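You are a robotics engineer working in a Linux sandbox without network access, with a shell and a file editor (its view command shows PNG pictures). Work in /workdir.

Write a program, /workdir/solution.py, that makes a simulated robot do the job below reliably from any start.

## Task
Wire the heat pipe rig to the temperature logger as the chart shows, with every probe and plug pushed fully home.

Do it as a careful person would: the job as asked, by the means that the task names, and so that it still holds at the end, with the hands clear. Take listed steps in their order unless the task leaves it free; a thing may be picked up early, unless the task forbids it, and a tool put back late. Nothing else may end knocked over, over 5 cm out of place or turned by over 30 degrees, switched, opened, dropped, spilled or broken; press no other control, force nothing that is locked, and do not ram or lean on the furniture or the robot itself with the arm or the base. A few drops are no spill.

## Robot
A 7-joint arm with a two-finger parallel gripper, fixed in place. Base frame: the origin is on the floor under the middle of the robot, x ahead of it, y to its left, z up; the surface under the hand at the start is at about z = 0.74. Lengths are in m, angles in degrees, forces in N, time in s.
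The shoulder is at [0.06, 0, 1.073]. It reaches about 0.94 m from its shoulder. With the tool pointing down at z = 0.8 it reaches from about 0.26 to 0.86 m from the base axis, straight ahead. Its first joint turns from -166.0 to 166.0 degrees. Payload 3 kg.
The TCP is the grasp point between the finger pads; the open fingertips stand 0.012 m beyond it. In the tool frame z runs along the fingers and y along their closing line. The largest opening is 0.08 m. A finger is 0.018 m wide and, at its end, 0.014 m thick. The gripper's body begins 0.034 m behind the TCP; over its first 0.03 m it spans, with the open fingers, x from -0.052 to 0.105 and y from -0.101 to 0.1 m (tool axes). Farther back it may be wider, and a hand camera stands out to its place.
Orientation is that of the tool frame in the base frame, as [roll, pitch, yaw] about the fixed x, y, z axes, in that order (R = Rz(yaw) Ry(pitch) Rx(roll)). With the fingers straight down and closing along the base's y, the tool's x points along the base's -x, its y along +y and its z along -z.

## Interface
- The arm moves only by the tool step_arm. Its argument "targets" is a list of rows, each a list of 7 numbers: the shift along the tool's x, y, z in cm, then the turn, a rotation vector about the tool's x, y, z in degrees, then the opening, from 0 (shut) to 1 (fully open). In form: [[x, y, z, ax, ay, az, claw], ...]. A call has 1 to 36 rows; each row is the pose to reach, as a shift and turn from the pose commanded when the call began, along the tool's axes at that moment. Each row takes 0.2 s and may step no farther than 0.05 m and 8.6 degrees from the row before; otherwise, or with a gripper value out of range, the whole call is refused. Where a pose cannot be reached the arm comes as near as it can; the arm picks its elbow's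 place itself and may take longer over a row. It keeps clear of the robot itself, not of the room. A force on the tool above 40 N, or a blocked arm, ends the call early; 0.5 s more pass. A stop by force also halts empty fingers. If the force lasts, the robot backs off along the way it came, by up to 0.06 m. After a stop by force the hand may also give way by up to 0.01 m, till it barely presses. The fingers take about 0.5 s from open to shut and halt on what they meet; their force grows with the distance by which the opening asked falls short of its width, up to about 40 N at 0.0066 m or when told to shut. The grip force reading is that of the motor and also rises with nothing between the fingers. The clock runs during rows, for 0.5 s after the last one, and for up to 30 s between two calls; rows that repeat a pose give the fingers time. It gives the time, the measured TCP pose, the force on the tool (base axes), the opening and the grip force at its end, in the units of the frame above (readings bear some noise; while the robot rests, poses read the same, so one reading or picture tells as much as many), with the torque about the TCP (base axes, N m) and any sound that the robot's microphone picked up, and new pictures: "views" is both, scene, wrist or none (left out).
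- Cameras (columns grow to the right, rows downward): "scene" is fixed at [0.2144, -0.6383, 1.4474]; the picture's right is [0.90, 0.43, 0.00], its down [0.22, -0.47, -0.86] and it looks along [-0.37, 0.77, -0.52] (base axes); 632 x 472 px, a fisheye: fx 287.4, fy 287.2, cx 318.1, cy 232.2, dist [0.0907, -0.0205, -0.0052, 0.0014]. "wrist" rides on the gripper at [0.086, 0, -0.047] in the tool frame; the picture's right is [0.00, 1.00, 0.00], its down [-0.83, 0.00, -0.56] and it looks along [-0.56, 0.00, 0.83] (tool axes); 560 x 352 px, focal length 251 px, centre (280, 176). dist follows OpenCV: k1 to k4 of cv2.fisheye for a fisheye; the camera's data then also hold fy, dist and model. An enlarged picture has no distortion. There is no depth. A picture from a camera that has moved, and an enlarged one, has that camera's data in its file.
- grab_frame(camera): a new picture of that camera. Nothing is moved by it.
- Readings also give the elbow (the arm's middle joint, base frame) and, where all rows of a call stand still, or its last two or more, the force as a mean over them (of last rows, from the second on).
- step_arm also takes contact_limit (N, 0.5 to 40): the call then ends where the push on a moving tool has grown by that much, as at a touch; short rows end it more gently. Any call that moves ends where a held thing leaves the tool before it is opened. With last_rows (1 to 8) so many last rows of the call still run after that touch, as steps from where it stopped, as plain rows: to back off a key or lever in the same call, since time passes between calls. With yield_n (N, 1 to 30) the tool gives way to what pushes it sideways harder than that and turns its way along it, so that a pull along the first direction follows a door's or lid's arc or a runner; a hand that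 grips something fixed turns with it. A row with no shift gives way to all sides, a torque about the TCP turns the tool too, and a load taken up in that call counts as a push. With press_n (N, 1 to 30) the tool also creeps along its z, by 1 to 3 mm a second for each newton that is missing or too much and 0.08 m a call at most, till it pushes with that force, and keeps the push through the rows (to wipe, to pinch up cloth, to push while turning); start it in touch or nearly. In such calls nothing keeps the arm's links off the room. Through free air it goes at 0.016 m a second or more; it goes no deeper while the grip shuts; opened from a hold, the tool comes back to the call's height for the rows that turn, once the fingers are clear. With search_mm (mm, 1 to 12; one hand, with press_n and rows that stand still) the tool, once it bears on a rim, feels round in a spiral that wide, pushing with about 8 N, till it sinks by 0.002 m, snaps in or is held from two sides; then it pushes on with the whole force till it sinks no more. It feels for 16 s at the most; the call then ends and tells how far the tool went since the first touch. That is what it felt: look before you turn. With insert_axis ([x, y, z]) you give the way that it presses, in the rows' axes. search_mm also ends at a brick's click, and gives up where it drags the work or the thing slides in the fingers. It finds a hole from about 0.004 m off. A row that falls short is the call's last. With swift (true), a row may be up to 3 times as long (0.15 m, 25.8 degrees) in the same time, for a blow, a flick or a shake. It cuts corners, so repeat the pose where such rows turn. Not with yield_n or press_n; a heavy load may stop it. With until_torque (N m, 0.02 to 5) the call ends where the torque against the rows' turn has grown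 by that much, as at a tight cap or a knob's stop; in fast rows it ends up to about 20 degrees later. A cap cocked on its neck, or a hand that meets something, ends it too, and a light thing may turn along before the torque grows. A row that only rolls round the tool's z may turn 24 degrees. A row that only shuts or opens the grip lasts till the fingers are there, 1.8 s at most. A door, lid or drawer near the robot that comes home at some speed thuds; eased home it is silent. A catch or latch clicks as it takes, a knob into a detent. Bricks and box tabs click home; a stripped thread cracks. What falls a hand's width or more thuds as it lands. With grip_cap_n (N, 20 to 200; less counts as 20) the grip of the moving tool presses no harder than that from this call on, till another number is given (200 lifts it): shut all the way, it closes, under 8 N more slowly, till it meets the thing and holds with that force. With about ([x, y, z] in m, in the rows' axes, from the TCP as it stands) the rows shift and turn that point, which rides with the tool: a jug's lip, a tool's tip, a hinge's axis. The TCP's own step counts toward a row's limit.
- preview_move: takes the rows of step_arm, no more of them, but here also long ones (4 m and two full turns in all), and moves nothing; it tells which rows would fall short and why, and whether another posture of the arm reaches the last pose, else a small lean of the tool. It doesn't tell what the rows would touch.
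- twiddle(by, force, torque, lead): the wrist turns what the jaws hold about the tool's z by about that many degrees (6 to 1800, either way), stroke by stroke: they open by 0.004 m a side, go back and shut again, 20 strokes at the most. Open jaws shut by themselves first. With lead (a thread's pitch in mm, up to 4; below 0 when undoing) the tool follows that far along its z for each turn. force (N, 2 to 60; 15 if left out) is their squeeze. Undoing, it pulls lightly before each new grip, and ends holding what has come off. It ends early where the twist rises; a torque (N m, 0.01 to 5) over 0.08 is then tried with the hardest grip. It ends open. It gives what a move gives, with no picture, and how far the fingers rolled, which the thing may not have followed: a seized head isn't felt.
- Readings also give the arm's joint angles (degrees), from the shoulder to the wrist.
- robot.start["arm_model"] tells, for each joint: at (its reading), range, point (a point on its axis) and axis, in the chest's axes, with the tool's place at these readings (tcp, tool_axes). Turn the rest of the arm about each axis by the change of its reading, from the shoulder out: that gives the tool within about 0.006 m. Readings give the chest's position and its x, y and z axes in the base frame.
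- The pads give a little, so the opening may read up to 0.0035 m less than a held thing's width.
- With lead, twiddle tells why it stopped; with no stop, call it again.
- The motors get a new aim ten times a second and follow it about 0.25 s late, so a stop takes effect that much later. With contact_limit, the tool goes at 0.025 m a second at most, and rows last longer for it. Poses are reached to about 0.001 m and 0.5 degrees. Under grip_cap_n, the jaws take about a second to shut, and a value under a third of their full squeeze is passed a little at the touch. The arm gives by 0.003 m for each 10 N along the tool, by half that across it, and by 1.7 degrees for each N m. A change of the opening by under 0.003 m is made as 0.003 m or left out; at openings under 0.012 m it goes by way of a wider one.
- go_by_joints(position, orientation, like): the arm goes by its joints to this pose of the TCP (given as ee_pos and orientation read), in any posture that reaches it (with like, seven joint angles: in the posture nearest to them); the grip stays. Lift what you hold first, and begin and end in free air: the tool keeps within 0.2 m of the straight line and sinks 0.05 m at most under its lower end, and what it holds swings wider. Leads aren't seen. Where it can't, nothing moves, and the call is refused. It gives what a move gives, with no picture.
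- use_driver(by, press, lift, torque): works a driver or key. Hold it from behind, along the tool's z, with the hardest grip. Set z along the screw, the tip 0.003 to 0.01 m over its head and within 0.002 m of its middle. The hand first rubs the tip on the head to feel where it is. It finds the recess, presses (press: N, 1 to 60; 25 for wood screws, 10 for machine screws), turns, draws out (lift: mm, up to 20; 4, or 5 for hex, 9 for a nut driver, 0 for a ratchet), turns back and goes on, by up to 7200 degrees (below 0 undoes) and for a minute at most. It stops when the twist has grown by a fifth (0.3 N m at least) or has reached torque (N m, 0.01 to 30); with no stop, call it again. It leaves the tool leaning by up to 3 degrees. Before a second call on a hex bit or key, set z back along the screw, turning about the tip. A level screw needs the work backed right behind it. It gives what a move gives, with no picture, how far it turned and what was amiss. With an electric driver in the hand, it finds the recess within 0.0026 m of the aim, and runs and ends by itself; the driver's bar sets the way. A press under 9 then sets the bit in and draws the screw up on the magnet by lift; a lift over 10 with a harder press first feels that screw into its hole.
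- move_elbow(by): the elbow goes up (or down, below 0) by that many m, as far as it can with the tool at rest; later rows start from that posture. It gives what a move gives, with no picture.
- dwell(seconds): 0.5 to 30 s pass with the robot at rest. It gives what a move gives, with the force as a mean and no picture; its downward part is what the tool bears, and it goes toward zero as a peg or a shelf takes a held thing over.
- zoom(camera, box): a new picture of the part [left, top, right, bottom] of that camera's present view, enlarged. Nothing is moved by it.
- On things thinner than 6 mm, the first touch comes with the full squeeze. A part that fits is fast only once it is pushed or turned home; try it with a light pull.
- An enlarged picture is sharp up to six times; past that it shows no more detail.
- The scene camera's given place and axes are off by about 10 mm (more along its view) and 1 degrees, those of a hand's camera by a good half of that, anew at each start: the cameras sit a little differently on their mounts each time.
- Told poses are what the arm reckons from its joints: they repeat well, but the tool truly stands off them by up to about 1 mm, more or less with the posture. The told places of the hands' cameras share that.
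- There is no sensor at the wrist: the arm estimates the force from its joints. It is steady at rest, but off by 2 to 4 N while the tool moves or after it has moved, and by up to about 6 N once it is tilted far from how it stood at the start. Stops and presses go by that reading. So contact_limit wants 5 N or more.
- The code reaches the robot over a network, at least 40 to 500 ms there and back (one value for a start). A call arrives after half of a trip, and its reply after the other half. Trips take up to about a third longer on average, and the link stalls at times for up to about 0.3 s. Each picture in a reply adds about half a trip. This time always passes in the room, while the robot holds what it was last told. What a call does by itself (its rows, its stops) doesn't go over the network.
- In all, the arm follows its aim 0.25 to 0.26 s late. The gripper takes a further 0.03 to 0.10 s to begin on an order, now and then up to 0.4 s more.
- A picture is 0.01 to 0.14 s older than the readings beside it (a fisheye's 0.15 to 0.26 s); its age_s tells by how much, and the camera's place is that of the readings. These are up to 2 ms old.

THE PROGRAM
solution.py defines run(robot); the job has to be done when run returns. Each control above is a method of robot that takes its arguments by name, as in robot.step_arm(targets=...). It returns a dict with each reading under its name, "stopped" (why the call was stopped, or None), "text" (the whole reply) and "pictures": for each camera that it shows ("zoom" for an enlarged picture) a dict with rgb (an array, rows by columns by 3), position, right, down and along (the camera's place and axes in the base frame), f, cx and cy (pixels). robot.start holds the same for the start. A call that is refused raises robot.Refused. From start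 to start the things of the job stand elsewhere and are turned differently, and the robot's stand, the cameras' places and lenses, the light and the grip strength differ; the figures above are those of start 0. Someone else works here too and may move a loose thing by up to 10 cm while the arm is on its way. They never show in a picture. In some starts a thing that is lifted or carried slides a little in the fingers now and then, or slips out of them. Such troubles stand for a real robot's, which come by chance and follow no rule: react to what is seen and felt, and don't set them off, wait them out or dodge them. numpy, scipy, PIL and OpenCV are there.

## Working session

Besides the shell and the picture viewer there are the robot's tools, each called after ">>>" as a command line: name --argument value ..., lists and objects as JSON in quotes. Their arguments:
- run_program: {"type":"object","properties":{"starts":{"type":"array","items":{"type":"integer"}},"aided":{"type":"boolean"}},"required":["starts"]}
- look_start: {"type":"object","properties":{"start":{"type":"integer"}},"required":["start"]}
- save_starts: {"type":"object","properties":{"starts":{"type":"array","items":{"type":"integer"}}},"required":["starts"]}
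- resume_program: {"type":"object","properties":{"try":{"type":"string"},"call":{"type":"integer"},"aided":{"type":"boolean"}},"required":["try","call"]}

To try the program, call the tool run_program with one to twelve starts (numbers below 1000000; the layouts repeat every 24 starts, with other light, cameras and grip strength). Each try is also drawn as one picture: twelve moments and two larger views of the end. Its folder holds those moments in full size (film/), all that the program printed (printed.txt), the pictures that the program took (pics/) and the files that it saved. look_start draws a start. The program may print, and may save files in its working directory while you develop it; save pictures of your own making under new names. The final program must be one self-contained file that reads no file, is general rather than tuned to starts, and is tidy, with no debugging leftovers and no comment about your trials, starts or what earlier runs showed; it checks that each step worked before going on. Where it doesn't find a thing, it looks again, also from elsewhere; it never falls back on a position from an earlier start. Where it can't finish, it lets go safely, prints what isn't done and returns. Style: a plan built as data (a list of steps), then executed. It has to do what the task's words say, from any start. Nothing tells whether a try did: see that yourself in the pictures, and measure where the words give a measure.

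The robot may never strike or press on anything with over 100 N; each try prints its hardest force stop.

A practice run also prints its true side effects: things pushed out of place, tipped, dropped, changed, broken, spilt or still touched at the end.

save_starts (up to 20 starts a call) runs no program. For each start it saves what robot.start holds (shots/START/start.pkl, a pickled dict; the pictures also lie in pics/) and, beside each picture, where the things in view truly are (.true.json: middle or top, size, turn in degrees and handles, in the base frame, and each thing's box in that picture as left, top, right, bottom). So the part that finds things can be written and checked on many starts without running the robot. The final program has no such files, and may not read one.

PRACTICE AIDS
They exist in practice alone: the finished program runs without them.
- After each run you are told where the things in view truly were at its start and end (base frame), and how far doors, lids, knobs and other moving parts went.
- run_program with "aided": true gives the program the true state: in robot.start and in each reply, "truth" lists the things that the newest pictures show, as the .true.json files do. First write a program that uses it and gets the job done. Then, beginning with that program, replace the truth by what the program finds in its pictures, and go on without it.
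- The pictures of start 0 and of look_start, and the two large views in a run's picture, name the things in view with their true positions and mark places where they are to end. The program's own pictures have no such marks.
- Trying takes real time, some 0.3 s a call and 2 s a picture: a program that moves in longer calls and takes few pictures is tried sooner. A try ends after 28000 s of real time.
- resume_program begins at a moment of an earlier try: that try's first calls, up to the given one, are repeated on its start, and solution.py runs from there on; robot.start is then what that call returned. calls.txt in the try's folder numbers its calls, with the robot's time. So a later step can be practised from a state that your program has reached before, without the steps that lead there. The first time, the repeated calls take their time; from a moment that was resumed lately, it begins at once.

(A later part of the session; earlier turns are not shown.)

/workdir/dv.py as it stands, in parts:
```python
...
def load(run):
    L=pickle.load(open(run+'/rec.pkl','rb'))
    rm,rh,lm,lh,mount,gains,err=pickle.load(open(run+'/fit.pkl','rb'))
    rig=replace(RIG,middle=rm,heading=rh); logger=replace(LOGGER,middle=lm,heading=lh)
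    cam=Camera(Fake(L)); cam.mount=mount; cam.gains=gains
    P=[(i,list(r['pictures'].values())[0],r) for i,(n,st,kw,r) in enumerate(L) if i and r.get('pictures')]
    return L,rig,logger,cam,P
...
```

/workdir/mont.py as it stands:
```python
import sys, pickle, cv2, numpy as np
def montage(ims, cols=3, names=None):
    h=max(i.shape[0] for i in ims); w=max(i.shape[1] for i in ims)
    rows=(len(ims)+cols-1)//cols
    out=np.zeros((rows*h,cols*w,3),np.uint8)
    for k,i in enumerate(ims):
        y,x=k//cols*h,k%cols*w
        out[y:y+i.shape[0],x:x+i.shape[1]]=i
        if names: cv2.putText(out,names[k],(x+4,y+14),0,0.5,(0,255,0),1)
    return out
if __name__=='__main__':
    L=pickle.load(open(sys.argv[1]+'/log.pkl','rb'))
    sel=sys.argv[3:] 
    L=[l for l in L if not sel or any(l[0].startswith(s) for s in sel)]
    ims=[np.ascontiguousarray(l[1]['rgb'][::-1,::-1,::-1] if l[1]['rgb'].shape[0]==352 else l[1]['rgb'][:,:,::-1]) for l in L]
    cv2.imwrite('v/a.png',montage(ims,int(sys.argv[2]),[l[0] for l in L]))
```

```bash
cd /workdir && sed -n 420,440p src/f_job.py; cat src/c_ends.py src/d_trace.py src/dev_rec.py
```

```text
        Step("take the hand away", Job.withdraw)]


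def run(robot):
    job = Job(robot)
    for step in PLAN:
        try:
            step.action(job, *step.arguments)
        except (Trouble, robot.Refused) as trouble:
            print(f"Could not {step.what}: {trouble}.")
            if step.vital:
                print("Not done: no lead is wired.")
                return
            job.put_aside()
    missing = [f"{socket.label} to {job.chart[socket].label}" for socket in job.unwired()]
    print(f"Not done: {', '.join(missing)}." if missing else "All five leads are wired, with every end home.")


# ---------------------------------------------------------------- probes and plugs

@dataclass(frozen=True)
class Kind:
    """A kind of end: a box with pins in front and a black boot behind, where the cable leaves."""
    name: str
    width: float
    pin: float
    pin_places: tuple
    body_colour: str
    cable_colour: str


PROBE = Kind("steel probe", 0.016, 0.014, (0.0,), "steel", "yellow")
YELLOW_PLUG = Kind("yellow plug", 0.024, 0.014, (-PIN_SPACING / 2, PIN_SPACING / 2), "yellow", "yellow")
RED_PLUG = Kind("red plug", 0.016, 0.010, (0.0,), "red", "red")
CABLE = Kind("cable", 0.004, 0.0, (), "", "")       # a piece of it, to drag an end by

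CORNERS = grid([-1, 1], [-1, 1], [-1, 1])
EDGES = np.array([pair for pair in itertools.combinations(range(8), 2)
                  if np.sum(CORNERS[pair[0]] != CORNERS[pair[1]]) == 1])
EDGE_FACES = CORNERS[EDGES].mean(1)


def body_axes(angles):
    """Ahead, left and up, as columns, for (heading, pitch, roll); pitch lifts the pins."""
    return Rotation.from_euler("ZYX", np.asarray(angles) * [1, -1, 1], degrees=True).as_matrix()


@dataclass(frozen=True, eq=False)
class End:
    """A probe or plug as seen. Its state is its body's (x, y, z, heading, pitch, roll)."""
    kind: Kind
    state: np.ndarray
    score: float = 0.0

    @property
    def centre(self):
        return self.state[:3]

    @property
    def heading(self):
        return self.state[3]

    @property
    def boot(self):
        return self.points([-BODY_LENGTH / 2 - BOOT_LENGTH, 0, 0])

    def points(self, model):
        return self.centre + np.asarray(model) @ body_axes(self.state[3:]).T

    def overlaps(self, other):
        """Whether the two would have their bodies or their boots in one place."""
        model = [[0, 0, 0], [-(BODY_LENGTH + BOOT_LENGTH) / 2, 0, 0]]
        return bool(np.any(np.linalg.norm(self.points(model) - other.points(model), axis=1) < [0.013, 0.009]))

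    def surroundings(self, margin):
        return self.centre + CORNERS * [margin, margin, BODY_HEIGHT]


class Sight:
    """What a view shows of leads: their colours and their edges."""

    def __init__(self, view, spot, least_colour=0.75):
        self.view = view
        self.least_colour = least_colour    # the share of a body that has to show its colour; glare bleaches it
        self.millimetre = view.scale_at(spot) / 1000
        rgb = blur(view.rgb, max(0.6, 0.25 * self.millimetre))
        bright = rgb.max(-1)
        r, g, b = np.moveaxis(rgb, -1, 0)
        warm = ramp((r - b) / (r + 8), 0.17, 0.4) * ramp(r, 25, 45)
        yellow = warm * ramp((g - b) / np.maximum(r - b, 1), 0.3, 0.55)
        black = ramp(bright / np.percentile(bright[::4, ::4], 70), 0.5, 0.25)
        self.colours = {"yellow": yellow, "red": warm - yellow, "black": black, "steel": 1 - warm}
        light = np.log(rgb + 25)
        dx, dy = (cv2.Sobel(light, -1, *order) * self.millimetre / 8 for order in ((1, 0), (0, 1)))
        tensor = np.stack([(dx * dx).mean(-1), 2 * (dx * dy).mean(-1), (dy * dy).mean(-1)], -1)
        self.edges = tensor / (tensor[..., :1] + tensor[..., 2:] + 0.09 ** 2)
        self.colourless_edges = self.edges * self.shrunk(self.colours["steel"], 2)[..., None]

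    def shrunk(self, image, millimetres):
        return cv2.erode(image, np.ones((int(millimetres * self.millimetre) | 1,) * 2, np.uint8))

    def pixels(self, states, model):
        """Where the model's points show, for a body in each of these states."""
        flat = np.reshape(model, (-1, 3)) if np.ndim(model) < 4 else np.reshape(model, (len(states), -1, 3))
        points = states[:, None, :3] + flat @ body_axes(states[:, 3:]).transpose(0, 2, 1)
        return self.view.project(points).reshape((len(states),) + np.shape(model)[-3:-1] + (2,))

    def share(self, colour, states, model):
        return sample(self.colours[colour], self.pixels(states, model))

    def sharpness(self, edges, states, lines):
        """How clear an edge runs along each of the model's lines."""
        ends = self.pixels(states, lines)
        run = ends[:, :, 1:] - ends[:, :, :1]
        x, y = np.moveaxis(run[:, :, 0] / (np.linalg.norm(run, axis=-1) + 1e-6), -1, 0)
        tensor = sample(edges, ends[:, :, :1] + run * np.linspace(0.05, 0.95, 7)[:, None]).mean(2)
        return tensor[..., 0] * y * y - tensor[..., 1] * x * y + tensor[..., 2] * x * x

    def outline(self, kind, states):
        """The lines of the rounded body's twelve edges as seen, and how many faces show at each."""
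        core = np.array([BODY_LENGTH, kind.width, BODY_HEIGHT]) / 2 - ROUNDING
        eye = np.einsum("ni,nij->nj", self.view.position - states[:, :3], body_axes(states[:, 3:]))
        faces_seen = np.sum(eye[:, None] * EDGE_FACES > core + ROUNDING, -1)
        grazing = np.cross(eye[:, None] - EDGE_FACES * core, EDGE_FACES == 0)
        grazing *= np.sign(np.sum(grazing * EDGE_FACES, -1, keepdims=True))
        outward = np.where(faces_seen[..., None] == 1, grazing, EDGE_FACES)
        outward = outward / (np.linalg.norm(outward, axis=-1, keepdims=True) + 1e-9)
        return (CORNERS * core)[EDGES] + ROUNDING * outward[:, :, None], faces_seen

    def score(self, kind, states):
        """How well an end of this kind in each of these states matches the picture, from 0 to 1."""
        lines, faces_seen = self.outline(kind, states)
        if kind is PROBE:       # its sides mirror the table, so the rim of its top face counts most
            edges, weights = self.colourless_edges, np.where(EDGE_FACES[:, 2] > 0, 1, 0.25) * (faces_seen > 0)
        else:
            edges, weights = self.edges, np.choose(faces_seen, [0, 1, 0.15])
        weights = weights * np.where(EDGE_FACES[:, 0] == 0, 1.5, np.where(EDGE_FACES[:, 2] == 0, 0.4, 1))
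        outline = np.sum(self.sharpness(edges, states, lines) * weights, 1) / weights.sum(1)
        front, rear = BODY_LENGTH / 2, -BODY_LENGTH / 2
        pins = self.sharpness(edges, states, [[[front + kind.pin * part, place + side, 0] for part in (0.5, 0.87)]
                                              for place in kind.pin_places for side in (-0.0012, 0.0012)])
        boot = self.share("black", states, grid(rear - np.array([0.003, 0.005, 0.007]), span(0.0015, 0.0015), [0.001]))
        cable = self.share(kind.cable_colour, states,
                           grid(rear - BOOT_LENGTH - np.array([0.003, 0.006]), span(0.001, 0.001), [0]))
        body = self.share(kind.body_colour, states,
                          grid(span(0.012, 0.004), np.linspace(-0.4, 0.4, 4) * kind.width, [0.003]))
        shape = 0.45 * outline + 0.15 * pins.mean(1) + 0.25 * boot.mean(1) + 0.15 * cable.max(1)
        return shape * ramp(body.mean(1), 0, self.least_colour)

    def fit(self, kind, state, *stages):
        """The best match near a state; a stage maps indices of the state to the offsets to try."""
        stages = [[stage.get(i, [0.0]) for i in range(6)] for stage in stages]
        return End(kind, *best_fit(lambda states: self.score(kind, states), state, stages))

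    def refit(self, end):
        """The end, found anew near its place; it may lie aslant on something."""
        fits = []
        for rise in (0.0, 0.003, 0.008, 0.016):
            centre = end.centre + rise * UP
            if rise > 0.004:
                centre = end.centre + (self.view.position - end.centre) * rise / (self.view.position - end.centre)[2]
            fit = self.fit(end.kind, [*centre, *end.state[3:]],
                           {0: span(0.007, 0.001), 1: span(0.007, 0.001), 3: span(6, 3)},
                           {0: span(0.001, 0.0005), 1: span(0.001, 0.0005), 3: span(3, 1), 4: span(15 * (rise > 0), 5)})
            fits.append((fit.score - 0.03 * (rise > 0) - 3 * rise, fit))
        return max(fits, key=lambda fit: fit[0])[1]

    def lying_ends(self, height, allowed):
        """The ends that lie on allowed places with their axes at that height, the surest first."""
        cable = blur(1 - self.colours["steel"], 4 * self.millimetre)
        dark = blur(self.colours["black"], self.millimetre)
        speck = dark + self.shrunk(-self.shrunk(dark, 14), 14)
        boots = blobs((speck > 0.35) & (cable > 0.015), 4 * self.millimetre ** 2)
        seeds = [(kind, boots, (BODY_LENGTH + BOOT_LENGTH) / 2) for kind in (PROBE, YELLOW_PLUG, RED_PLUG)]
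        seeds += [(kind, blobs(self.shrunk(self.colours[kind.body_colour], 11) > 0.5), 0.0)
                  for kind in (YELLOW_PLUG, RED_PLUG)]
        found, headings = [], np.arange(0, 360, 5.0)
        for kind, pixels, offset in seeds:
            spots = self.view.on_level(pixels, height)
            for spot in spots[allowed(spots)][:40]:
                states = np.c_[spot + offset * direction(headings), headings, np.zeros((len(headings), 2))]
                scores = self.score(kind, states)
                if scores.max() > 0.2:
                    found.append(self.fit(kind, states[np.argmax(scores)],
                                          {0: span(0.004, 0.001), 1: span(0.004, 0.001), 3: span(12, 3)},
                                          {0: span(0.001, 0.0005), 1: span(0.001, 0.0005), 3: span(3, 1)}))
        kept = []
        for end in sorted(found, key=lambda end: -end.score - 0.1 * (end.kind is not PROBE)):
            if end.score > LEAST_SCORE and allowed(end.centre) and not any(map(end.overlaps, kept)):
                kept.append(end)
        return kept


# ---------------------------------------------------------------- following cables

def cable_map(sight, ends):
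    """How likely a yellow cable runs at each pixel, in view or hidden under something."""
    hidden = sight.colours["red"].copy()
    for end in ends:
        box = CORNERS * [BODY_LENGTH / 2 + 0.006, end.kind.width / 2 + 0.001, BODY_HEIGHT / 2] - [0.004, 0, 0]
        cv2.fillConvexPoly(hidden, cv2.convexHull(sight.view.project(end.points(box)).astype(np.int32)), 1)
    return blur(np.maximum(sight.colours["yellow"], 0.7 * hidden), 0.7 * sight.millimetre)


def follow_cable(view, cables, level, start, targets):
    """For each target, the cost of the smoothest cable of a lead's length that leads to it."""
    step, turns = 0.004, span(18, 3)

    def outlet(end):
        """Where its cable seems to begin on the table, and how much of the cable that leaves out."""
        seen = view.on_level(view.project(end.boot), level)
        return seen, (end.boot - seen) @ direction(end.heading) + 0.25 * (end.boot[2] - level)

    origin, length = outlet(start)
    offsets = grid(span(0.002, 0.001), span(15, 3))
    places = origin + offsets[:, :1] * direction(start.heading + 90)
    headings, costs = start.heading + 180 + offsets[:, 1], np.zeros(len(offsets))
    tolerance = 0.005 + 0.3 * (start.boot[2] - level)
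    outlets, best = [outlet(target) for target in targets], np.full(len(targets), NO_CABLE)
    while length < CABLE_LENGTH + 0.08:
        length += step
        headings = (headings[:, None] + turns).ravel()
        places = np.repeat(places, len(turns), 0) + step * direction(headings)
        costs = (costs[:, None] + (turns / 9) ** 2).ravel() + 2.5 * ramp(sample(cables, view.project(places)), 0.8, 0.1)
        order = np.argsort(costs)
        cells = np.round(np.c_[places[order, :2] / 0.0015, headings[order] / 6]) @ [1e7, 1e3, 1]
        keep = order[np.sort(np.unique(cells, return_index=True)[1])][:1500]
        places, headings, costs = places[keep], headings[keep], costs[keep]
        for k, (target, (goal, extra)) in enumerate(zip(targets, outlets)):
            ahead, aside = (goal - places) @ direction(target.heading), (goal - places) @ direction(target.heading + 90)
            misfit = np.minimum(((length + ahead + extra - CABLE_LENGTH) / tolerance) ** 2, 25)
            total = costs + misfit + (aside / 0.003) ** 2 + (wrap(headings - target.heading) / 20) ** 2
            best[k] = np.min(total[np.abs(ahead) < step], initial=best[k])
    return best


def cable_pieces(sight, end, level):
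    """Pieces of the end's cable, from a few fingers' breadths behind its boot on."""
    colour = blur(sight.colours[end.kind.cable_colour], sight.millimetre)
    place, heading, pieces = np.r_[end.boot[:2], level], end.heading + 180, []
    for _ in range(20):
        headings = heading + span(24, 3)
        ahead = place + direction(headings)[:, None] * np.array([[0.004], [0.008], [0.012]])
        shares = sample(colour, sight.view.project(ahead)).mean(1) - np.abs(headings - heading) / 300
        if shares.max() < 0.3:
            break
        heading = headings[np.argmax(shares)]
        place = place + 0.005 * direction(heading)
        pieces.append(End(CABLE, np.r_[place, heading + 180, 0, 0]))
    return pieces[4:]


def pair_up(costs):
    """For each row, its column in the cheapest one-to-one pairing, and the cost of doing otherwise."""
    def cheapest(table):
        rows, columns = linear_sum_assignment(table)
        return columns, table[rows, columns].sum()

    columns, total = cheapest(costs)
    margins = []
    for row, column in enumerate(columns):
        barred = costs.copy()
        barred[row, column] = 1e6
        margins.append(cheapest(barred)[1] - total)
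    return columns, np.array(margins)


# ---- development recorder (not part of the final program)
import pickle as _pickle, sys as _sys, traceback as _tb
class _Rec:
    def __init__(s, robot):
        s._r = robot; s.start = robot.start; s.Refused = robot.Refused; s.log = [('start', [], {}, robot.start)]
    def __getattr__(s, name):
        f = getattr(s._r, name)
        def call(**kw):
            st = [x.name for x in _tb.extract_stack()[:-1] if 'solution' in x.filename]
            r = f(**kw); s.log.append((name, st, kw, r)); return r
        return call
NOTES = []
def note(tag, **kw):
    NOTES.append((len(_REC.log), tag, kw))
_run = run
def run(robot):
    global _REC
    _REC = _Rec(robot)
    try:
        _run(_REC)
    finally:
        _pickle.dump(_REC.log, open('rec.pkl', 'wb'))
```

```bash
cd /workdir && cat src/e_grips.py
```

```text
# ---------------------------------------------------------------- choosing grips and places

HAND_HULL = np.vstack([grid([-0.052], span(0.03, 0.015), [-0.04]),
                       grid(span(0.03, 0.02) * 0.75, span(0.103, 0.0103), [-0.034, -0.064]),
                       grid([0.06, 0.105], span(0.06, 0.02), [-0.034, -0.064]),
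                       grid([-0.009, 0.009], span(0.04, 0.01), [-0.012, 0.012])])


@dataclass(frozen=True)
class Hold:
    """A way to hold an end. Only a straight hold leaves the pins free to go into a socket."""
    turn: float                 # of the end against the hand
    tilt: float
    back: float                 # of the TCP from the body's middle
    lift: float                 # of the TCP over the body's middle
    gap: float                  # under the fingers
    width: float
    play: float                 # between the open fingers and the body
    cost: float
    skew: float = 0.0           # of the hand against the end, till the fingers turn it square

    @property
    def straight(self):
        return self.turn == 0

    @property
    def opening(self):
        return self.width + self.play + 0.0005 * abs(self.skew)

    def hand_pose(self, centre, heading):
        facing = heading - self.turn
        return pose(centre - self.back * direction(facing) + self.lift * UP, facing, self.tilt)

    def finger_prints(self, goal):
        """Points under the open fingers and under their way in."""
        aside = np.linspace(self.width / 2 + 0.002, self.opening / 2 + 0.014, 7)
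        ahead = 0.012 * np.sin(np.radians(self.tilt)) + span(0.009, 0.003)
        model = grid(ahead, np.r_[-aside, aside], [-self.lift])
        return placed(goal[None, [0, 1, 3]], model)[0] + goal[2] * UP

    def camera_print(self, goal):
        """The points of the camera's underside that come down as low as an end's top."""
        underside = np.vstack([grid([x], span(0.03, 0.01), [z]) for x, z in ((0.07, -0.034), (0.085, -0.042), (0.1, -0.05))])
        points = goal[:3] + underside @ tool_axes(*goal[3:]).T
        return points[points[:, 2] < goal[2] - self.lift + BODY_HEIGHT / 2 + 0.002]


def holds_for(kind, straight_tilt):
    """The ways to hold such an end, the best first."""
    def lift(tilt, gap):        # with the fingers' lowest corner so far over the table
        return 0.012 * np.cos(np.radians(tilt)) + 0.009 * np.sin(np.radians(tilt)) + gap - BODY_HEIGHT / 2

    if kind is CABLE:
        return [Hold(turn, tilt, 0.0, lift(tilt, 0.005), 0.0, kind.width, 0.018, 0.0)
                for turn in (0, 180) for tilt in (RIG_TILT, 15)]
    # Each choice with its cost.
    stances = ((0, straight_tilt), 0), ((0, LOGGER_TILT), 1), ((180, RIG_TILT), 3)
    backs = (0.0, 0), (0.005, 0.5)
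    gaps = (0.0012, 0), (0.0052, 0.3)
    plays = (0.013, 0), (0.007, 0.5)
    across = []
    for choice in itertools.product(stances, backs, gaps, plays):
        ((turn, tilt), back, gap, play), costs = zip(*choice)
        across.append(Hold(turn, tilt, back + tilt / 4600, lift(tilt, gap), gap, kind.width, play, sum(costs)))
    lengthwise = [Hold(turn, tilt, kind.width / 2 + back, height, 0.005, BODY_LENGTH, 0.013, cost)
                  for turn in (90, -90)
                  for tilt, back, height, cost in ((23, 0.002, 0.0125, 3), (30, 0.004, 0.011, 3.5))]
    return across + lengthwise


@dataclass
class Bench:
    """The two units, and the ends that sit in their sockets."""
    rig: Unit
    logger: Unit
    seated: dict = field(default_factory=dict)

    @property
    def table(self):
        return self.logger.middle[2] - SOCKET_HEIGHT

    @property
    def heading(self):
        return self.logger.heading

    def point(self, along, out, height=0.0):
        """From midway between the units, on the table: to the right, out in front, and up."""
        return self.logger.point(self.logger.local(self.rig.middle)[0] / 2 + along, out, height - SOCKET_HEIGHT)

    def local(self, points):
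        along, out = self.logger.local(points)
        along = along - self.logger.local(self.rig.middle)[0] / 2
        return along, np.where(along > 0, out, self.rig.local(points)[1])

    def home(self, socket):
        """An end as it sits when fully home in the socket."""
        unit = getattr(self, socket.unit)
        centre = unit.socket(socket.index) - BODY_LENGTH / 2 * direction(unit.heading)
        return End(socket.kind, np.r_[centre, unit.heading, 0, 0], 1.0)

    def tilt_for(self, socket):
        """The least lean of the hand that lets the arm push an end home there."""
        home = self.home(socket)
        deepest = home.centre + max(PUSHES) * direction(home.heading)
        for tilt in np.arange(RIG_TILT if socket.unit == "rig" else LOGGER_TILT, MOST_TILT, 2):
            if spare_reach(holds_for(socket.kind, tilt)[0].hand_pose(deepest, home.heading)) > 0.002:
                return tilt
        return MOST_TILT

    def on_table(self, points):
        along, out = self.local(points)
        return (np.abs(along) < 0.65) & (out > 0.005) & (out < TABLE_DEPTH)

    def room(self, goal):
        """How far the hand stays off the units' faces and the seated ends at this pose."""
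        hull = goal[:3] + HAND_HULL @ tool_axes(*goal[3:]).T
        along, out = self.local(hull)
        for end in self.seated.values():
            beside = np.abs(along - self.local(end.centre)[0]) < end.kind.width / 2 + 0.008
            out = out - (BODY_LENGTH + BOOT_LENGTH) * (beside & (hull[:, 2] < end.centre[2] + 0.012))
        return out.min()

    def admits(self, goal, margin=0.003):
        return spare_reach(goal) > 0.008 and wrist_allows(goal) and self.room(goal) > margin


class Scene:
    """The loose ends in a view, and what lies around them."""

    def __init__(self, bench, sight):
        self.bench, self.view, self.sight = bench, sight.view, sight
        self.ends = self.sight.lying_ends(bench.table + BODY_HEIGHT / 2, self.may_lie_at)

    def may_lie_at(self, points):
        allowed = self.bench.on_table(points)
        for end in self.bench.seated.values():
            for part in (end.centre, end.boot):
                seeming = self.view.on_level(self.view.project(part), self.bench.table + BODY_HEIGHT / 2)
                allowed &= np.linalg.norm(points - seeming, axis=-1) > 0.014
        return allowed

    def of_kind(self, kind):
        return [end for end in self.ends if end.kind is kind]

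    def cables_around(self, end):
        """A picture of the cables, less this end and the start of its own cable."""
        cables = 1 - self.sight.colours["steel"]
        body = CORNERS * [BODY_LENGTH / 2 + 0.001, end.kind.width / 2 + 0.001, BODY_HEIGHT / 2]
        stub = CORNERS * [0.015, 0.005, 0.003] - [BODY_LENGTH / 2 + BOOT_LENGTH + 0.012, 0, 0]
        for part in (body, stub):
            cv2.fillConvexPoly(cables, cv2.convexHull(np.round(self.view.project(end.points(part))).astype(np.int32)), 0)
        return cables

    def cover(self, cables, points):
        points = np.array(points)
        points[..., 2] = self.bench.table + 0.004
        return float(sample(cables, self.view.project(points), outside=0.1).mean())

    def on_other_ends(self, end, points, margin):
        for other in self.ends:
            if not other.overlaps(end) and np.any(np.linalg.norm(other.centre - points, axis=1) < 0.04):
                ahead, aside, _ = np.abs((points - other.centre) @ body_axes(other.state[3:])).T
                if np.any((ahead < BODY_LENGTH / 2 + 0.004 + margin) & (aside < other.kind.width / 2 + margin)):
                    return True
        return False

    def best_hold(self, end, tilt, tried=()):
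        """The hold that meets least on its way down, preferring those not tried yet; or None."""
        cables, options = self.cables_around(end), []
        for plain, skew in itertools.product(holds_for(end.kind, tilt), span(30, 5)):
            hold = replace(plain, skew=skew)
            goal = hold.hand_pose(end.centre, end.heading + skew)
            if self.bench.admits(goal):
                prints = hold.finger_prints(goal)
                cover = self.cover(cables, prints)
                cost = hold.cost + (skew / 9) ** 2
                cost += 8 * self.on_other_ends(end, np.vstack([prints, hold.camera_print(goal)]), 0.001)
                cost += 6 * cover + 2 * (hold.gap < 0.004 and cover > 0.01)
                cost += sum(2.0 * (old.turn == hold.turn) + 1.0 * (replace(old, skew=0) == plain) for old in tried)
                options.append((cost, hold))
        return min(options, key=lambda option: option[0], default=(0, None))[1]

    def free_place(self, end, hold, tilt, pull=0.0):
        """(centre, heading) of a bare spot where a straight hold has room, the lead pulled so far."""
        bench, cables, options = self.bench, self.cables_around(end), []
        along, _ = bench.local(end.centre)
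        straight = holds_for(end.kind, tilt)[0]
        bed = grid(np.linspace(-0.025, 0.03, 12), np.linspace(-1, 1, 7) * (end.kind.width / 2 + 0.004), [0])
        side = np.sign(wrap(end.heading - bench.heading)) or 1
        for shift, out, turn in grid(span(0.15, 0.015), np.arange(0.16, TABLE_DEPTH - 0.07, 0.008), [90, 70]):
            centre, heading = bench.point(along + shift, out, BODY_HEIGHT / 2), bench.heading + side * turn
            gain = (centre - end.centre) @ direction(end.heading)
            if gain >= pull - 0.06 * (pull == 0) and abs(along + shift) < 0.5:
                options.append((15 * np.linalg.norm(centre - end.centre) + 15 * max(-gain, 0), centre, heading))
        best = (np.inf, None)
        for cost, centre, heading in sorted(options, key=lambda option: option[0]):
            if cost > best[0]:
                break
            laid, regrip = End(end.kind, np.r_[centre, heading, 0, 0]), straight.hand_pose(centre, heading)
            goal = hold.hand_pose(centre, heading)
            prints = np.vstack([straight.finger_prints(regrip), hold.finger_prints(goal)])
            cost += 25 * self.cover(cables, laid.points(bed)) + 6 * self.cover(cables, prints)
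            taken = np.vstack([laid.points(bed), prints, straight.camera_print(regrip), hold.camera_print(goal)])
            cost += 10 * self.on_other_ends(end, taken, 0.006)
            if cost < best[0] and bench.admits(goal) and bench.admits(regrip) and spare_reach(regrip) > 0.025:
                best = (cost, (centre, heading))
        return best[1]
```

```bash
cd /workdir && cat dv.py lg.py ins.py rm.py; cut -c1-200 runs/015_start21/printed.txt | head -120
```

```text
import pickle, numpy as np, cv2, sys, glob
src=''.join(open(f).read() for f in sorted(glob.glob('src/[a-y]_*.py')) )
exec(src)
class Fake:
    def __init__(s,L): s.start=L[0][3]
def load(run):
    L=pickle.load(open(run+'/rec.pkl','rb'))
    rm,rh,lm,lh,mount,gains,err=pickle.load(open(run+'/fit.pkl','rb'))
    rig=replace(RIG,middle=rm,heading=rh); logger=replace(LOGGER,middle=lm,heading=lh)
    cam=Camera(Fake(L)); cam.mount=mount; cam.gains=gains
    P=[(i,list(r['pictures'].values())[0],r) for i,(n,st,kw,r) in enumerate(L) if i and r.get('pictures')]
    return L,rig,logger,cam,P
def save(name,rgb): cv2.imwrite(name,np.clip(rgb,0,255).astype(np.uint8)[:,:,::-1])
KIND={'steel probe':PROBE,'yellow plug':YELLOW_PLUG,'red plug':RED_PLUG}
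def true_ends(truth):
    out=[]
    for t in truth:
        if t['name'] in KIND:
            k=KIND[t['name']]; h=t['yaw']+90
            out.append(End(k,np.r_[np.array(t['centre'])-direction(h)*(0 if k is RED_PLUG else 0.002),h,0,0]))
    return out
def draw_end(img,view,e,col=(0,255,0),sc=1):
    half=np.array([BODY_LENGTH,e.kind.width,BODY_HEIGHT])/2
    p=(view.project(e.points(CORNERS*half))+0.5)*sc-0.5
    for a,b in EDGES: cv2.line(img,tuple(np.round(p[a]*16).astype(int)),tuple(np.round(p[b]*16).astype(int)),col,1,cv2.LINE_AA,4)
    q=(view.project(e.boot)+0.5)*sc-0.5; cv2.circle(img,tuple(np.round(q).astype(int)),2,col,-1)
def u8(rgb): return np.ascontiguousarray(np.clip(rgb,0,255).astype(np.uint8))
def survey9(s):
    L,rig,logger,cam,P=load(f'runs/009_start{s}')
    k=[j for j,(i,p,r) in enumerate(P) if L[i][0]=='grab_frame'][-1]
    whole=cam.view(P[k][1]); times=3
    large=View(cv2.resize(whole.rgb,None,fx=times,fy=times,interpolation=cv2.INTER_CUBIC),whole.position,whole.axes,whole.focal*times,(whole.centre+0.5)*times-0.5)
    for i,p,r in P[k+1:k+7]: large.paste(cam.view(p))
    return L,rig,logger,cam,P,k,large,true_ends(P[k][2]['truth'])
import os
class Replay:
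    class Refused(Exception): pass
    def __init__(s,L): s.L=L; s.i=0; s.start=L[0][3]
    def __getattr__(s,name):
        def call(**kw):
            s.i+=1
            while s.L[s.i][0]!=name: s.i+=1
            return s.L[s.i][3]
        return call
def calib(run,chart=True):
    L=pickle.load(open(run+'/rec.pkl','rb'))
    if not os.path.exists(run+'/fit.pkl'):
        job=Job(Replay(L)); job.find_bench()
        job.robot.i=[i for i,x in enumerate(L) if 'measure_sockets' in x[1]][0]-1
        job.measure_sockets(); b=job.bench
        pickle.dump((b.rig.middle,b.rig.heading,b.logger.middle,b.logger.heading,job.camera.mount,job.camera.gains,0),open(run+'/fit.pkl','wb'))
    return load(run)
def pano(cam,L,i):
    """the panorama whose grab_frame is the last one at or before call i"""
    k=[j for j in range(i+1) if L[j][0]=='grab_frame' and 'panorama' in L[j][1]][-1]
    pic=lambda j:list(L[j][3]['pictures'].values())[0]
    whole=cam.view(pic(k)); times=3
    large=View(cv2.resize(whole.rgb,None,fx=times,fy=times,interpolation=cv2.INTER_CUBIC),whole.position,whole.axes,whole.focal*times,(whole.centre+0.5)*times-0.5)
    for j in range(k+1,k+7): large.paste(cam.view(pic(j)))
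    return large,L[k][3].get('truth')
"""lg.py RUN lo hi : one line per call"""
import sys,pickle,numpy as np
L=pickle.load(open(sys.argv[1]+'/rec.pkl','rb')); lo=int(sys.argv[2]); hi=int(sys.argv[3]) if len(sys.argv)>3 else len(L)
if lo<0: lo+=len(L)
skip=('run','send','go','move','call','look','zoom','look_at','travel','handle','connect')
for i in range(lo,min(hi,len(L))):
    n,st,kw,r=L[i]
    if n in('zoom','grab_frame') and 'panorama' in st and n=='zoom': continue
    s=f"{i} {n[:9]} {'>'.join(x for x in st if x not in skip)[-34:]}"
    if 'ee_pos' in r:
        s+=f" t{r['t']} {r['ee_pos']} {r['orientation']} F{r['contact_force']} w{r['grip_width']}"
        if '-j' in sys.argv: s+=f" J{r['joint angles']}"
        for k in r:
            if k.startswith(('out of','heard','the tool went','mean')): s+=f" | {k[:14]}: {r[k]}"
        if r['stopped']: s+=' | '+r['stopped'][:90]
    print(s)
"""per insertion: true plug pose relative to TCP (ahead, left, up mm; tilt)"""
from dv import *
def rel(r,Lr=None):
    p=np.array(r['ee_pos']); A=Rotation.from_euler('xyz',r['orientation'],degrees=True).as_matrix(); h=bearing(A[:,1])-90
    T=[t for t in r.get('truth',[]) if t['name'] in KIND]
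    if not T: return '-'
    t=min(T,key=lambda t:np.linalg.norm(np.array(t['centre'])-p)); d=(np.array(t['centre'])-p)@body_axes([h,0,0])*1000
    if t['name']!='red plug': d[0]-=2
    return f"({d[0]:4.1f},{d[1]:4.1f},{d[2]:5.1f}) p{t.get('tilt',0)-90:+d} y{wrap(t['yaw']+90-h):+.0f}"
for run in sys.argv[1:]:
    L=pickle.load(open(run+'/rec.pkl','rb')); print(run)
    for i,(n,st,kw,r) in enumerate(L):
        if 'press' in st:
            prev=[j for j in range(i) if 'ee_pos' in L[j][3]]
            g=[j for j in prev if 'grip' in L[j][1] and 'pick_up' in L[j][1]][-1]
            nx=[j for j in range(i+1,len(L)) if 'ee_pos' in L[j][3]][0]
            print(i,'grip',rel(L[g][3]),'front',rel(L[prev[-1]][3]),'in',rel(r),'tilt',r['orientation'][1],r.get('heard'),'dt',round(r['t']-L[prev[-1]][3]['t'],1),'J6',r['joint angles'][5],'F',np.round(np.linalg.norm(r['contact_force'])))
import sys, pickle, cv2, numpy as np
from mont import montage
L=pickle.load(open(sys.argv[1]+'/rec.pkl','rb'))
cols=int(sys.argv[2]); sc=float(sys.argv[3]); lo=int(sys.argv[4]) if len(sys.argv)>4 else 1; hi=int(sys.argv[5]) if len(sys.argv)>5 else 10**6
flt=sys.argv[6:] 
ims=[];names=[]
for i,(n,st,kw,r) in enumerate(L):
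    if lo<=i<=hi and r.get('pictures') and (not flt or any(f in st for f in flt)):
        for c,p in r['pictures'].items():
            im=np.ascontiguousarray(p['rgb'][::-1,::-1,::-1] if p['rgb'].shape[0]==352 else p['rgb'][:,:,::-1])
            ims.append(cv2.resize(im,None,fx=sc,fy=sc,interpolation=cv2.INTER_AREA)); names.append(f"{i} {[s for s in st if s not in ('look','zoom','look_at','run')][-1:]}")
cv2.imwrite('v/a.png',montage(ims,cols,names))
The chart reads: HEATER to SUPPLY, A to CH 2, B to CH 1, C to CH 4, D to CH 3
moved red plug 90 0 0.0 [-0.216  0.077] [-0.261  0.16 ]
moved yellow plug -90 0 0.0 [0.322 0.055] [0.322 0.16 ]
moved steel probe 90 0 0.0 [-0.173  0.039] [-0.323  0.16 ]
HEATER miss [ 4.7  1.5 -0.7] 5.0 False -> -0.1 26 True 
SUPPLY miss [1.2 1.4 0.1] 23.0 True -> 1.0 24 True 
   costs [[90, 3, 90, 90], [3, 90, 90, 28], [33, 90, 7, 33]] [87. 25. 26.]
moved steel probe 90 0 0.0 [-0.321  0.113] [-0.336  0.16 ]
   costs [[90, 6, 36, 37], [90, 90, 3, 28], [4, 90, 90, 90]] [ 56.  50. 111.]
A miss [ 3.   1.2 -0.2] 5.0 False -> -0.1 24 False -> -3.2 24 False -> -0.7 21 False -> -3.4 26 False 
Trying again: the steel probe did not go home in A.
   costs [[90, 90, 5, 90], [30, 3, 90, 28], [13, 17, 90, 34]] [110.  50.  21.]
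A miss [ 5.2  1.1 -1.8] 5.0 False -> -2.0 21 True 
   costs [[90, 4, 90, 90], [4, 90, 90, 47], [90, 90, 10, 30]] [111.  68.  45.]
CH 2 miss [1.1 1.6 0.3] 23.0 True -> 1.0 27 True 
   costs [[90, 90, 4], [48, 3, 90]] [111.  70.]
B miss [2.9 0.3 0.1] 5.0 False -> -0.7 20 False -> -3.5 23 False -> -0.6 21 False -> -3.5 26 False 
Trying again: the steel probe did not go home in B.
   costs [[24, 4, 90], [7, 25, 90]] [87. 87.]
B miss [ 4.2  1.  -0.4] 5.0 False -> -0.0 25 False -> -3.5 27 False -> -1.0 20 False -> -3.5 27 False 
Trying again: the steel probe did not go home in B.
   costs [[26, 3, 90], [7, 27, 90]] [92. 92.]
moved steel probe 180 0 0.0 [-0.177  0.16 ] [-0.177  0.16 ]
   costs [[90, 90, 4], [66, 51, 90]] [111.  15.]
B miss [ 5.5  0.8 -4.2] 5.0 False -> -0.6 22 False -> -3.5 25 False -> -2.6 19 False -> -3.8 28 False 
Trying again: the steel probe did not go home in B.
   costs [[46, 4, 90], [90, 90, 90]] [67. 25.]
B miss [ 1.6  1.1 -0.9] 5.0 False -> -0.4 23 False -> -3.3 26 False -> -0.7 21 False -> -3.5 27 False 
Trying again: the steel probe did not go home in B.
   costs [[51, 3, 90], [90, 55, 90]] [64. 25.]
moved steel probe 90 0 0.0 [-0.173  0.166] [-0.203  0.168]
   costs [[53, 4, 90], [90, 89, 90]] [73.  0.]
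moved steel probe 0 0 0.05 [-0.193  0.15 ] [-0.283  0.16 ]
   costs [[51, 3, 90], [24, 40, 52]] [90. 28.]
B miss [-3.3  5.8 -2.4] 5.0 False -> -4.0 32 False -> -3.4 5 False -> -4.0 16 False -> -4.5 27 False 
Trying again: the steel probe did not go home in B.
   costs [[52, 3, 90], [45, 47, 49]] [76.  4.]
Trying again: there is no free place for the steel probe.
   costs [[51, 3, 90], [90, 82, 90]] [64.  0.]
moved steel probe 180 0 0.05 [-0.183  0.158] [-0.198  0.16 ]
   costs [[90, 4, 90], [90, 90, 53]] [111.  35.]
B miss [18.   4.2  3. ] 5.0 False 
Trying again: the steel probe did not go home in B.
   costs [[26, 3, 90], [45, 90, 90]] [93. 45.]
B miss [-2.8  1.3 -7.6] 5.0 False -> -5.4 19 False -> -6.8 28 False -> -4.2 13 False -> -4.8 22 False 
Trying again: the steel probe did not go home in B.
   costs [[69, 4, 90], [49, 71, 68]] [108.  18.]
Trying again: the fingers hold 0 mm instead of 30 mm.
   costs [[66, 3, 90], [46, 90, 63]] [105.  17.]
Trying again: the steel probe lies out of the hand's reach.
   costs [[66, 3, 90], [43, 90, 90]] [112.  42.]
Trying again: the steel probe lies out of the hand's reach.
   costs [[65, 3, 90], [45, 90, 62]] [104.  17.]
Trying again: the steel probe lies out of the hand's reach.
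   costs [[67, 3, 90], [43, 90, 90]] [112.  42.]
moved steel probe 180 0 0.0 [-0.228  0.289] [-0.228  0.272]
   costs [[52, 5, 90], [43, 90, 90]] [110.  69.]
Trying again: the steel probe lies out of the hand's reach.
Could not wire B: B is not wired to CH 1.
   costs [[52, 5, 90], [43, 90, 90]] [110.  44.]
Trying again: the steel probe lies out of the hand's reach.
   costs [[51, 4, 90], [44, 90, 90]] [111.  42.]
Trying again: the steel probe lies out of the hand's reach.
   costs [[52, 5, 90], [44, 90, 90]] [110.  42.]
Trying again: the steel probe lies out of the hand's reach.
   costs [[51, 5, 90], [45, 90, 63]] [89. 18.]
Trying again: the steel probe lies out of the hand's reach.
   costs [[52, 5, 90], [46, 90, 90]] [110.  40.]
Trying again: the steel probe lies out of the hand's reach.
   costs [[53, 5, 90], [43, 90, 90]] [110.  43.]
Trying again: the steel probe lies out of the hand's reach.
   costs [[51, 5, 90], [43, 90, 90]] [110.  43.]
moved steel probe 180 0 0.0 [-0.227  0.271] [-0.227  0.272]
   costs [[5, 50, 90], [90, 43, 90]] [110.  68.]
Trying again: the steel probe lies out of the hand's reach.
   costs [[48, 4, 90], [45, 90, 90]] [111.  42.]
Trying again: the steel probe lies out of the hand's reach.
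   costs [[50, 4, 90], [45, 90, 90]] [111.  42.]
Trying again: the steel probe lies out of the hand's reach.
   costs [[6, 50, 90], [90, 44, 90]] [109.  42.]
Trying again: the steel probe lies out of the hand's reach.
   costs [[50, 5, 90], [43, 90, 90]] [110.  43.]
Trying again: the steel probe lies out of the hand's reach.
   costs [[50, 5, 90], [44, 90, 62]] [88. 18.]
Trying again: the steel probe lies out of the hand's reach.
   costs [[49, 3, 90], [43, 90, 90]] [112.  44.]
moved steel probe 180 0 0.0 [-0.227  0.272] [-0.227  0.272]
   costs [[51, 5, 90], [45, 90, 90]] [110.  68.]
Trying again: the steel probe lies out of the hand's reach.
   costs [[49, 3, 90], [45, 90, 90]] [112.  42.]
Trying again: the steel probe lies out of the hand's reach.
   costs [[50, 4, 90], [43, 78, 90]] [105.  43.]
Trying again: the steel probe lies out of the hand's reach.
   costs [[49, 5, 90], [46, 90, 63]] [87. 17.]
Trying again: the steel probe lies out of the hand's reach.
Could not wire C: C is not wired to CH 4.
   costs [[50, 4, 90], [46, 67, 63]] [88. 18.]
Trying again: the steel probe lies out of the hand's reach.
   costs [[50, 5, 90], [45, 90, 90]] [110.  43.]
Trying again: the steel probe lies out of the hand's reach.
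   costs [[50, 6, 90], [45, 90, 63]] [88. 19.]
Trying again: the steel probe lies out of the hand's reach.
   costs [[49, 4, 90], [44, 90, 90]] [111.  45.]
Trying again: the steel probe lies out of the hand's reach.
   costs [[49, 4, 90], [43, 65, 90]] [91. 44.]
Trying again: the steel probe lies out of the hand's reach.
   costs [[50, 6, 90], [45, 67, 90]] [91. 42.]
Trying again: the steel probe lies out of the hand's reach.
   costs [[50, 5, 90], [44, 90, 61]] [87. 17.]
moved steel probe 180 0 0.0 [-0.23   0.271] [-0.23   0.272]
   costs [[49, 5, 90], [43, 63, 90]] [110.  68.]
Trying again: the steel probe lies out of the hand's reach.
   costs [[50, 3, 90], [46, 72, 90]] [97. 42.]
Trying again: the steel probe lies out of the hand's reach.
   costs [[50, 3, 90], [45, 65, 90]] [91. 42.]
Trying again: the steel probe lies out of the hand's reach.
   costs [[49, 4, 90], [45, 70, 62]] [87. 17.]
Trying again: the steel probe lies out of the hand's reach.
   costs [[50, 4, 90], [44, 70, 62]] [88. 18.]
Trying again: the steel probe lies out of the hand's reach.
```

```bash
cd /workdir && python ins.py runs/015_start21 | cut -c1-220; python - <<'E'
import pickle
L=pickle.load(open('runs/015_start21/rec.pkl','rb'))
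print([i for i,x in enumerate(L) if 'press' in x[1]])
E
```

```text
runs/015_start21
103 grip ( 1.6,-0.4, -4.9) p+0 y+0 front ( 2.2,-0.2, -4.7) p+0 y-0 in ( 1.9,-0.2, -5.4) p-3 y-0 tilt 3.8 None dt 6.6 J6 30.6 F 2.0
126 grip ( 6.7, 0.0, -7.1) p+0 y+1 front ( 6.8, 0.7, -6.9) p+0 y-0 in ( 6.2, 0.3, -7.4) p-1 y-0 tilt 22.1 snap dt 4.1 J6 14.2 F 2.0
166 grip ( 1.5,-0.0, -5.5) p+0 y+0 front ( 1.3, 0.1, -5.5) p+0 y+0 in ( 1.1, 0.7, -5.9) p+0 y+0 tilt 4.5 None dt 4.6 J6 29.9 F 3.0
198 grip (-0.0, 0.8, -9.5) p-5 y+0 front ( 0.1, 0.9, -9.8) p-4 y-0 in (-0.2,-0.1, -9.5) p-5 y-0 tilt 4.0 None dt 6.7 J6 30.5 F 2.0
221 grip ( 6.5, 0.9, -6.8) p+0 y+0 front ( 6.8, 0.2, -6.9) p+0 y+0 in ( 7.0, 0.1, -7.2) p+0 y+0 tilt 22.2 snap dt 4.4 J6 24.1 F 2.0
242 grip ( 0.8, 0.6, -5.4) p+0 y-0 front ( 0.5, 0.1, -5.3) p+2 y+0 in ( 0.3, 0.5, -5.6) p+0 y+0 tilt 2.5 None dt 11.4 J6 33.3 F 2.0
273 grip ( 2.1,-0.3, -9.5) p+0 y+0 front ( 1.5, 0.0, -9.5) p+0 y+0 in ( 1.5,-0.3, -9.1) p-1 y+0 tilt 3.7 None dt 4.4 J6 31.7 F 3.0
326 grip (-2.4, 0.2, -4.5) p-14 y-1 front (-1.6, 0.7, -4.1) p-13 y-0 in (-2.1, 0.2, -3.9) p-14 y-0 tilt 5.0 None dt 12.6 J6 29.7 F 3.0
358 grip (-1.0, 0.6, -9.8) p+0 y-147 front (-0.4, 0.4, -9.4) p+0 y-171 in (-1.1,-0.2, -9.6) p-2 y+101 tilt 3.1 None dt 6.3 J6 32.5 F 1.0
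427 grip (-15.2,-0.9,  2.0) p-31 y+2 front (-15.2, 0.2,  1.4) p-31 y+2 in (-15.8, 0.3,  1.9) p-31 y+1 tilt 4.8 None dt 19.2 J6 30.5 F 8.0
497 grip ( 6.0,-0.3,-14.3) p+1 y+0 front ( 6.0, 0.2,-13.4) p+1 y+1 in ( 5.5, 0.1,-13.7) p+0 y+0 tilt 4.9 None dt 17.7 J6 28.2 F 5.0
520 grip (-9.0,-0.0, -4.9) p-24 y-1 front (-8.5, 0.1, -5.3) p-23 y-1 in (-9.7,-0.0, -4.3) p-29 y-0 tilt 2.1 None dt 15.5 J6 35.1 F 1.0
[103, 126, 166, 198, 221, 242, 273, 326, 358, 427, 497, 520]
```

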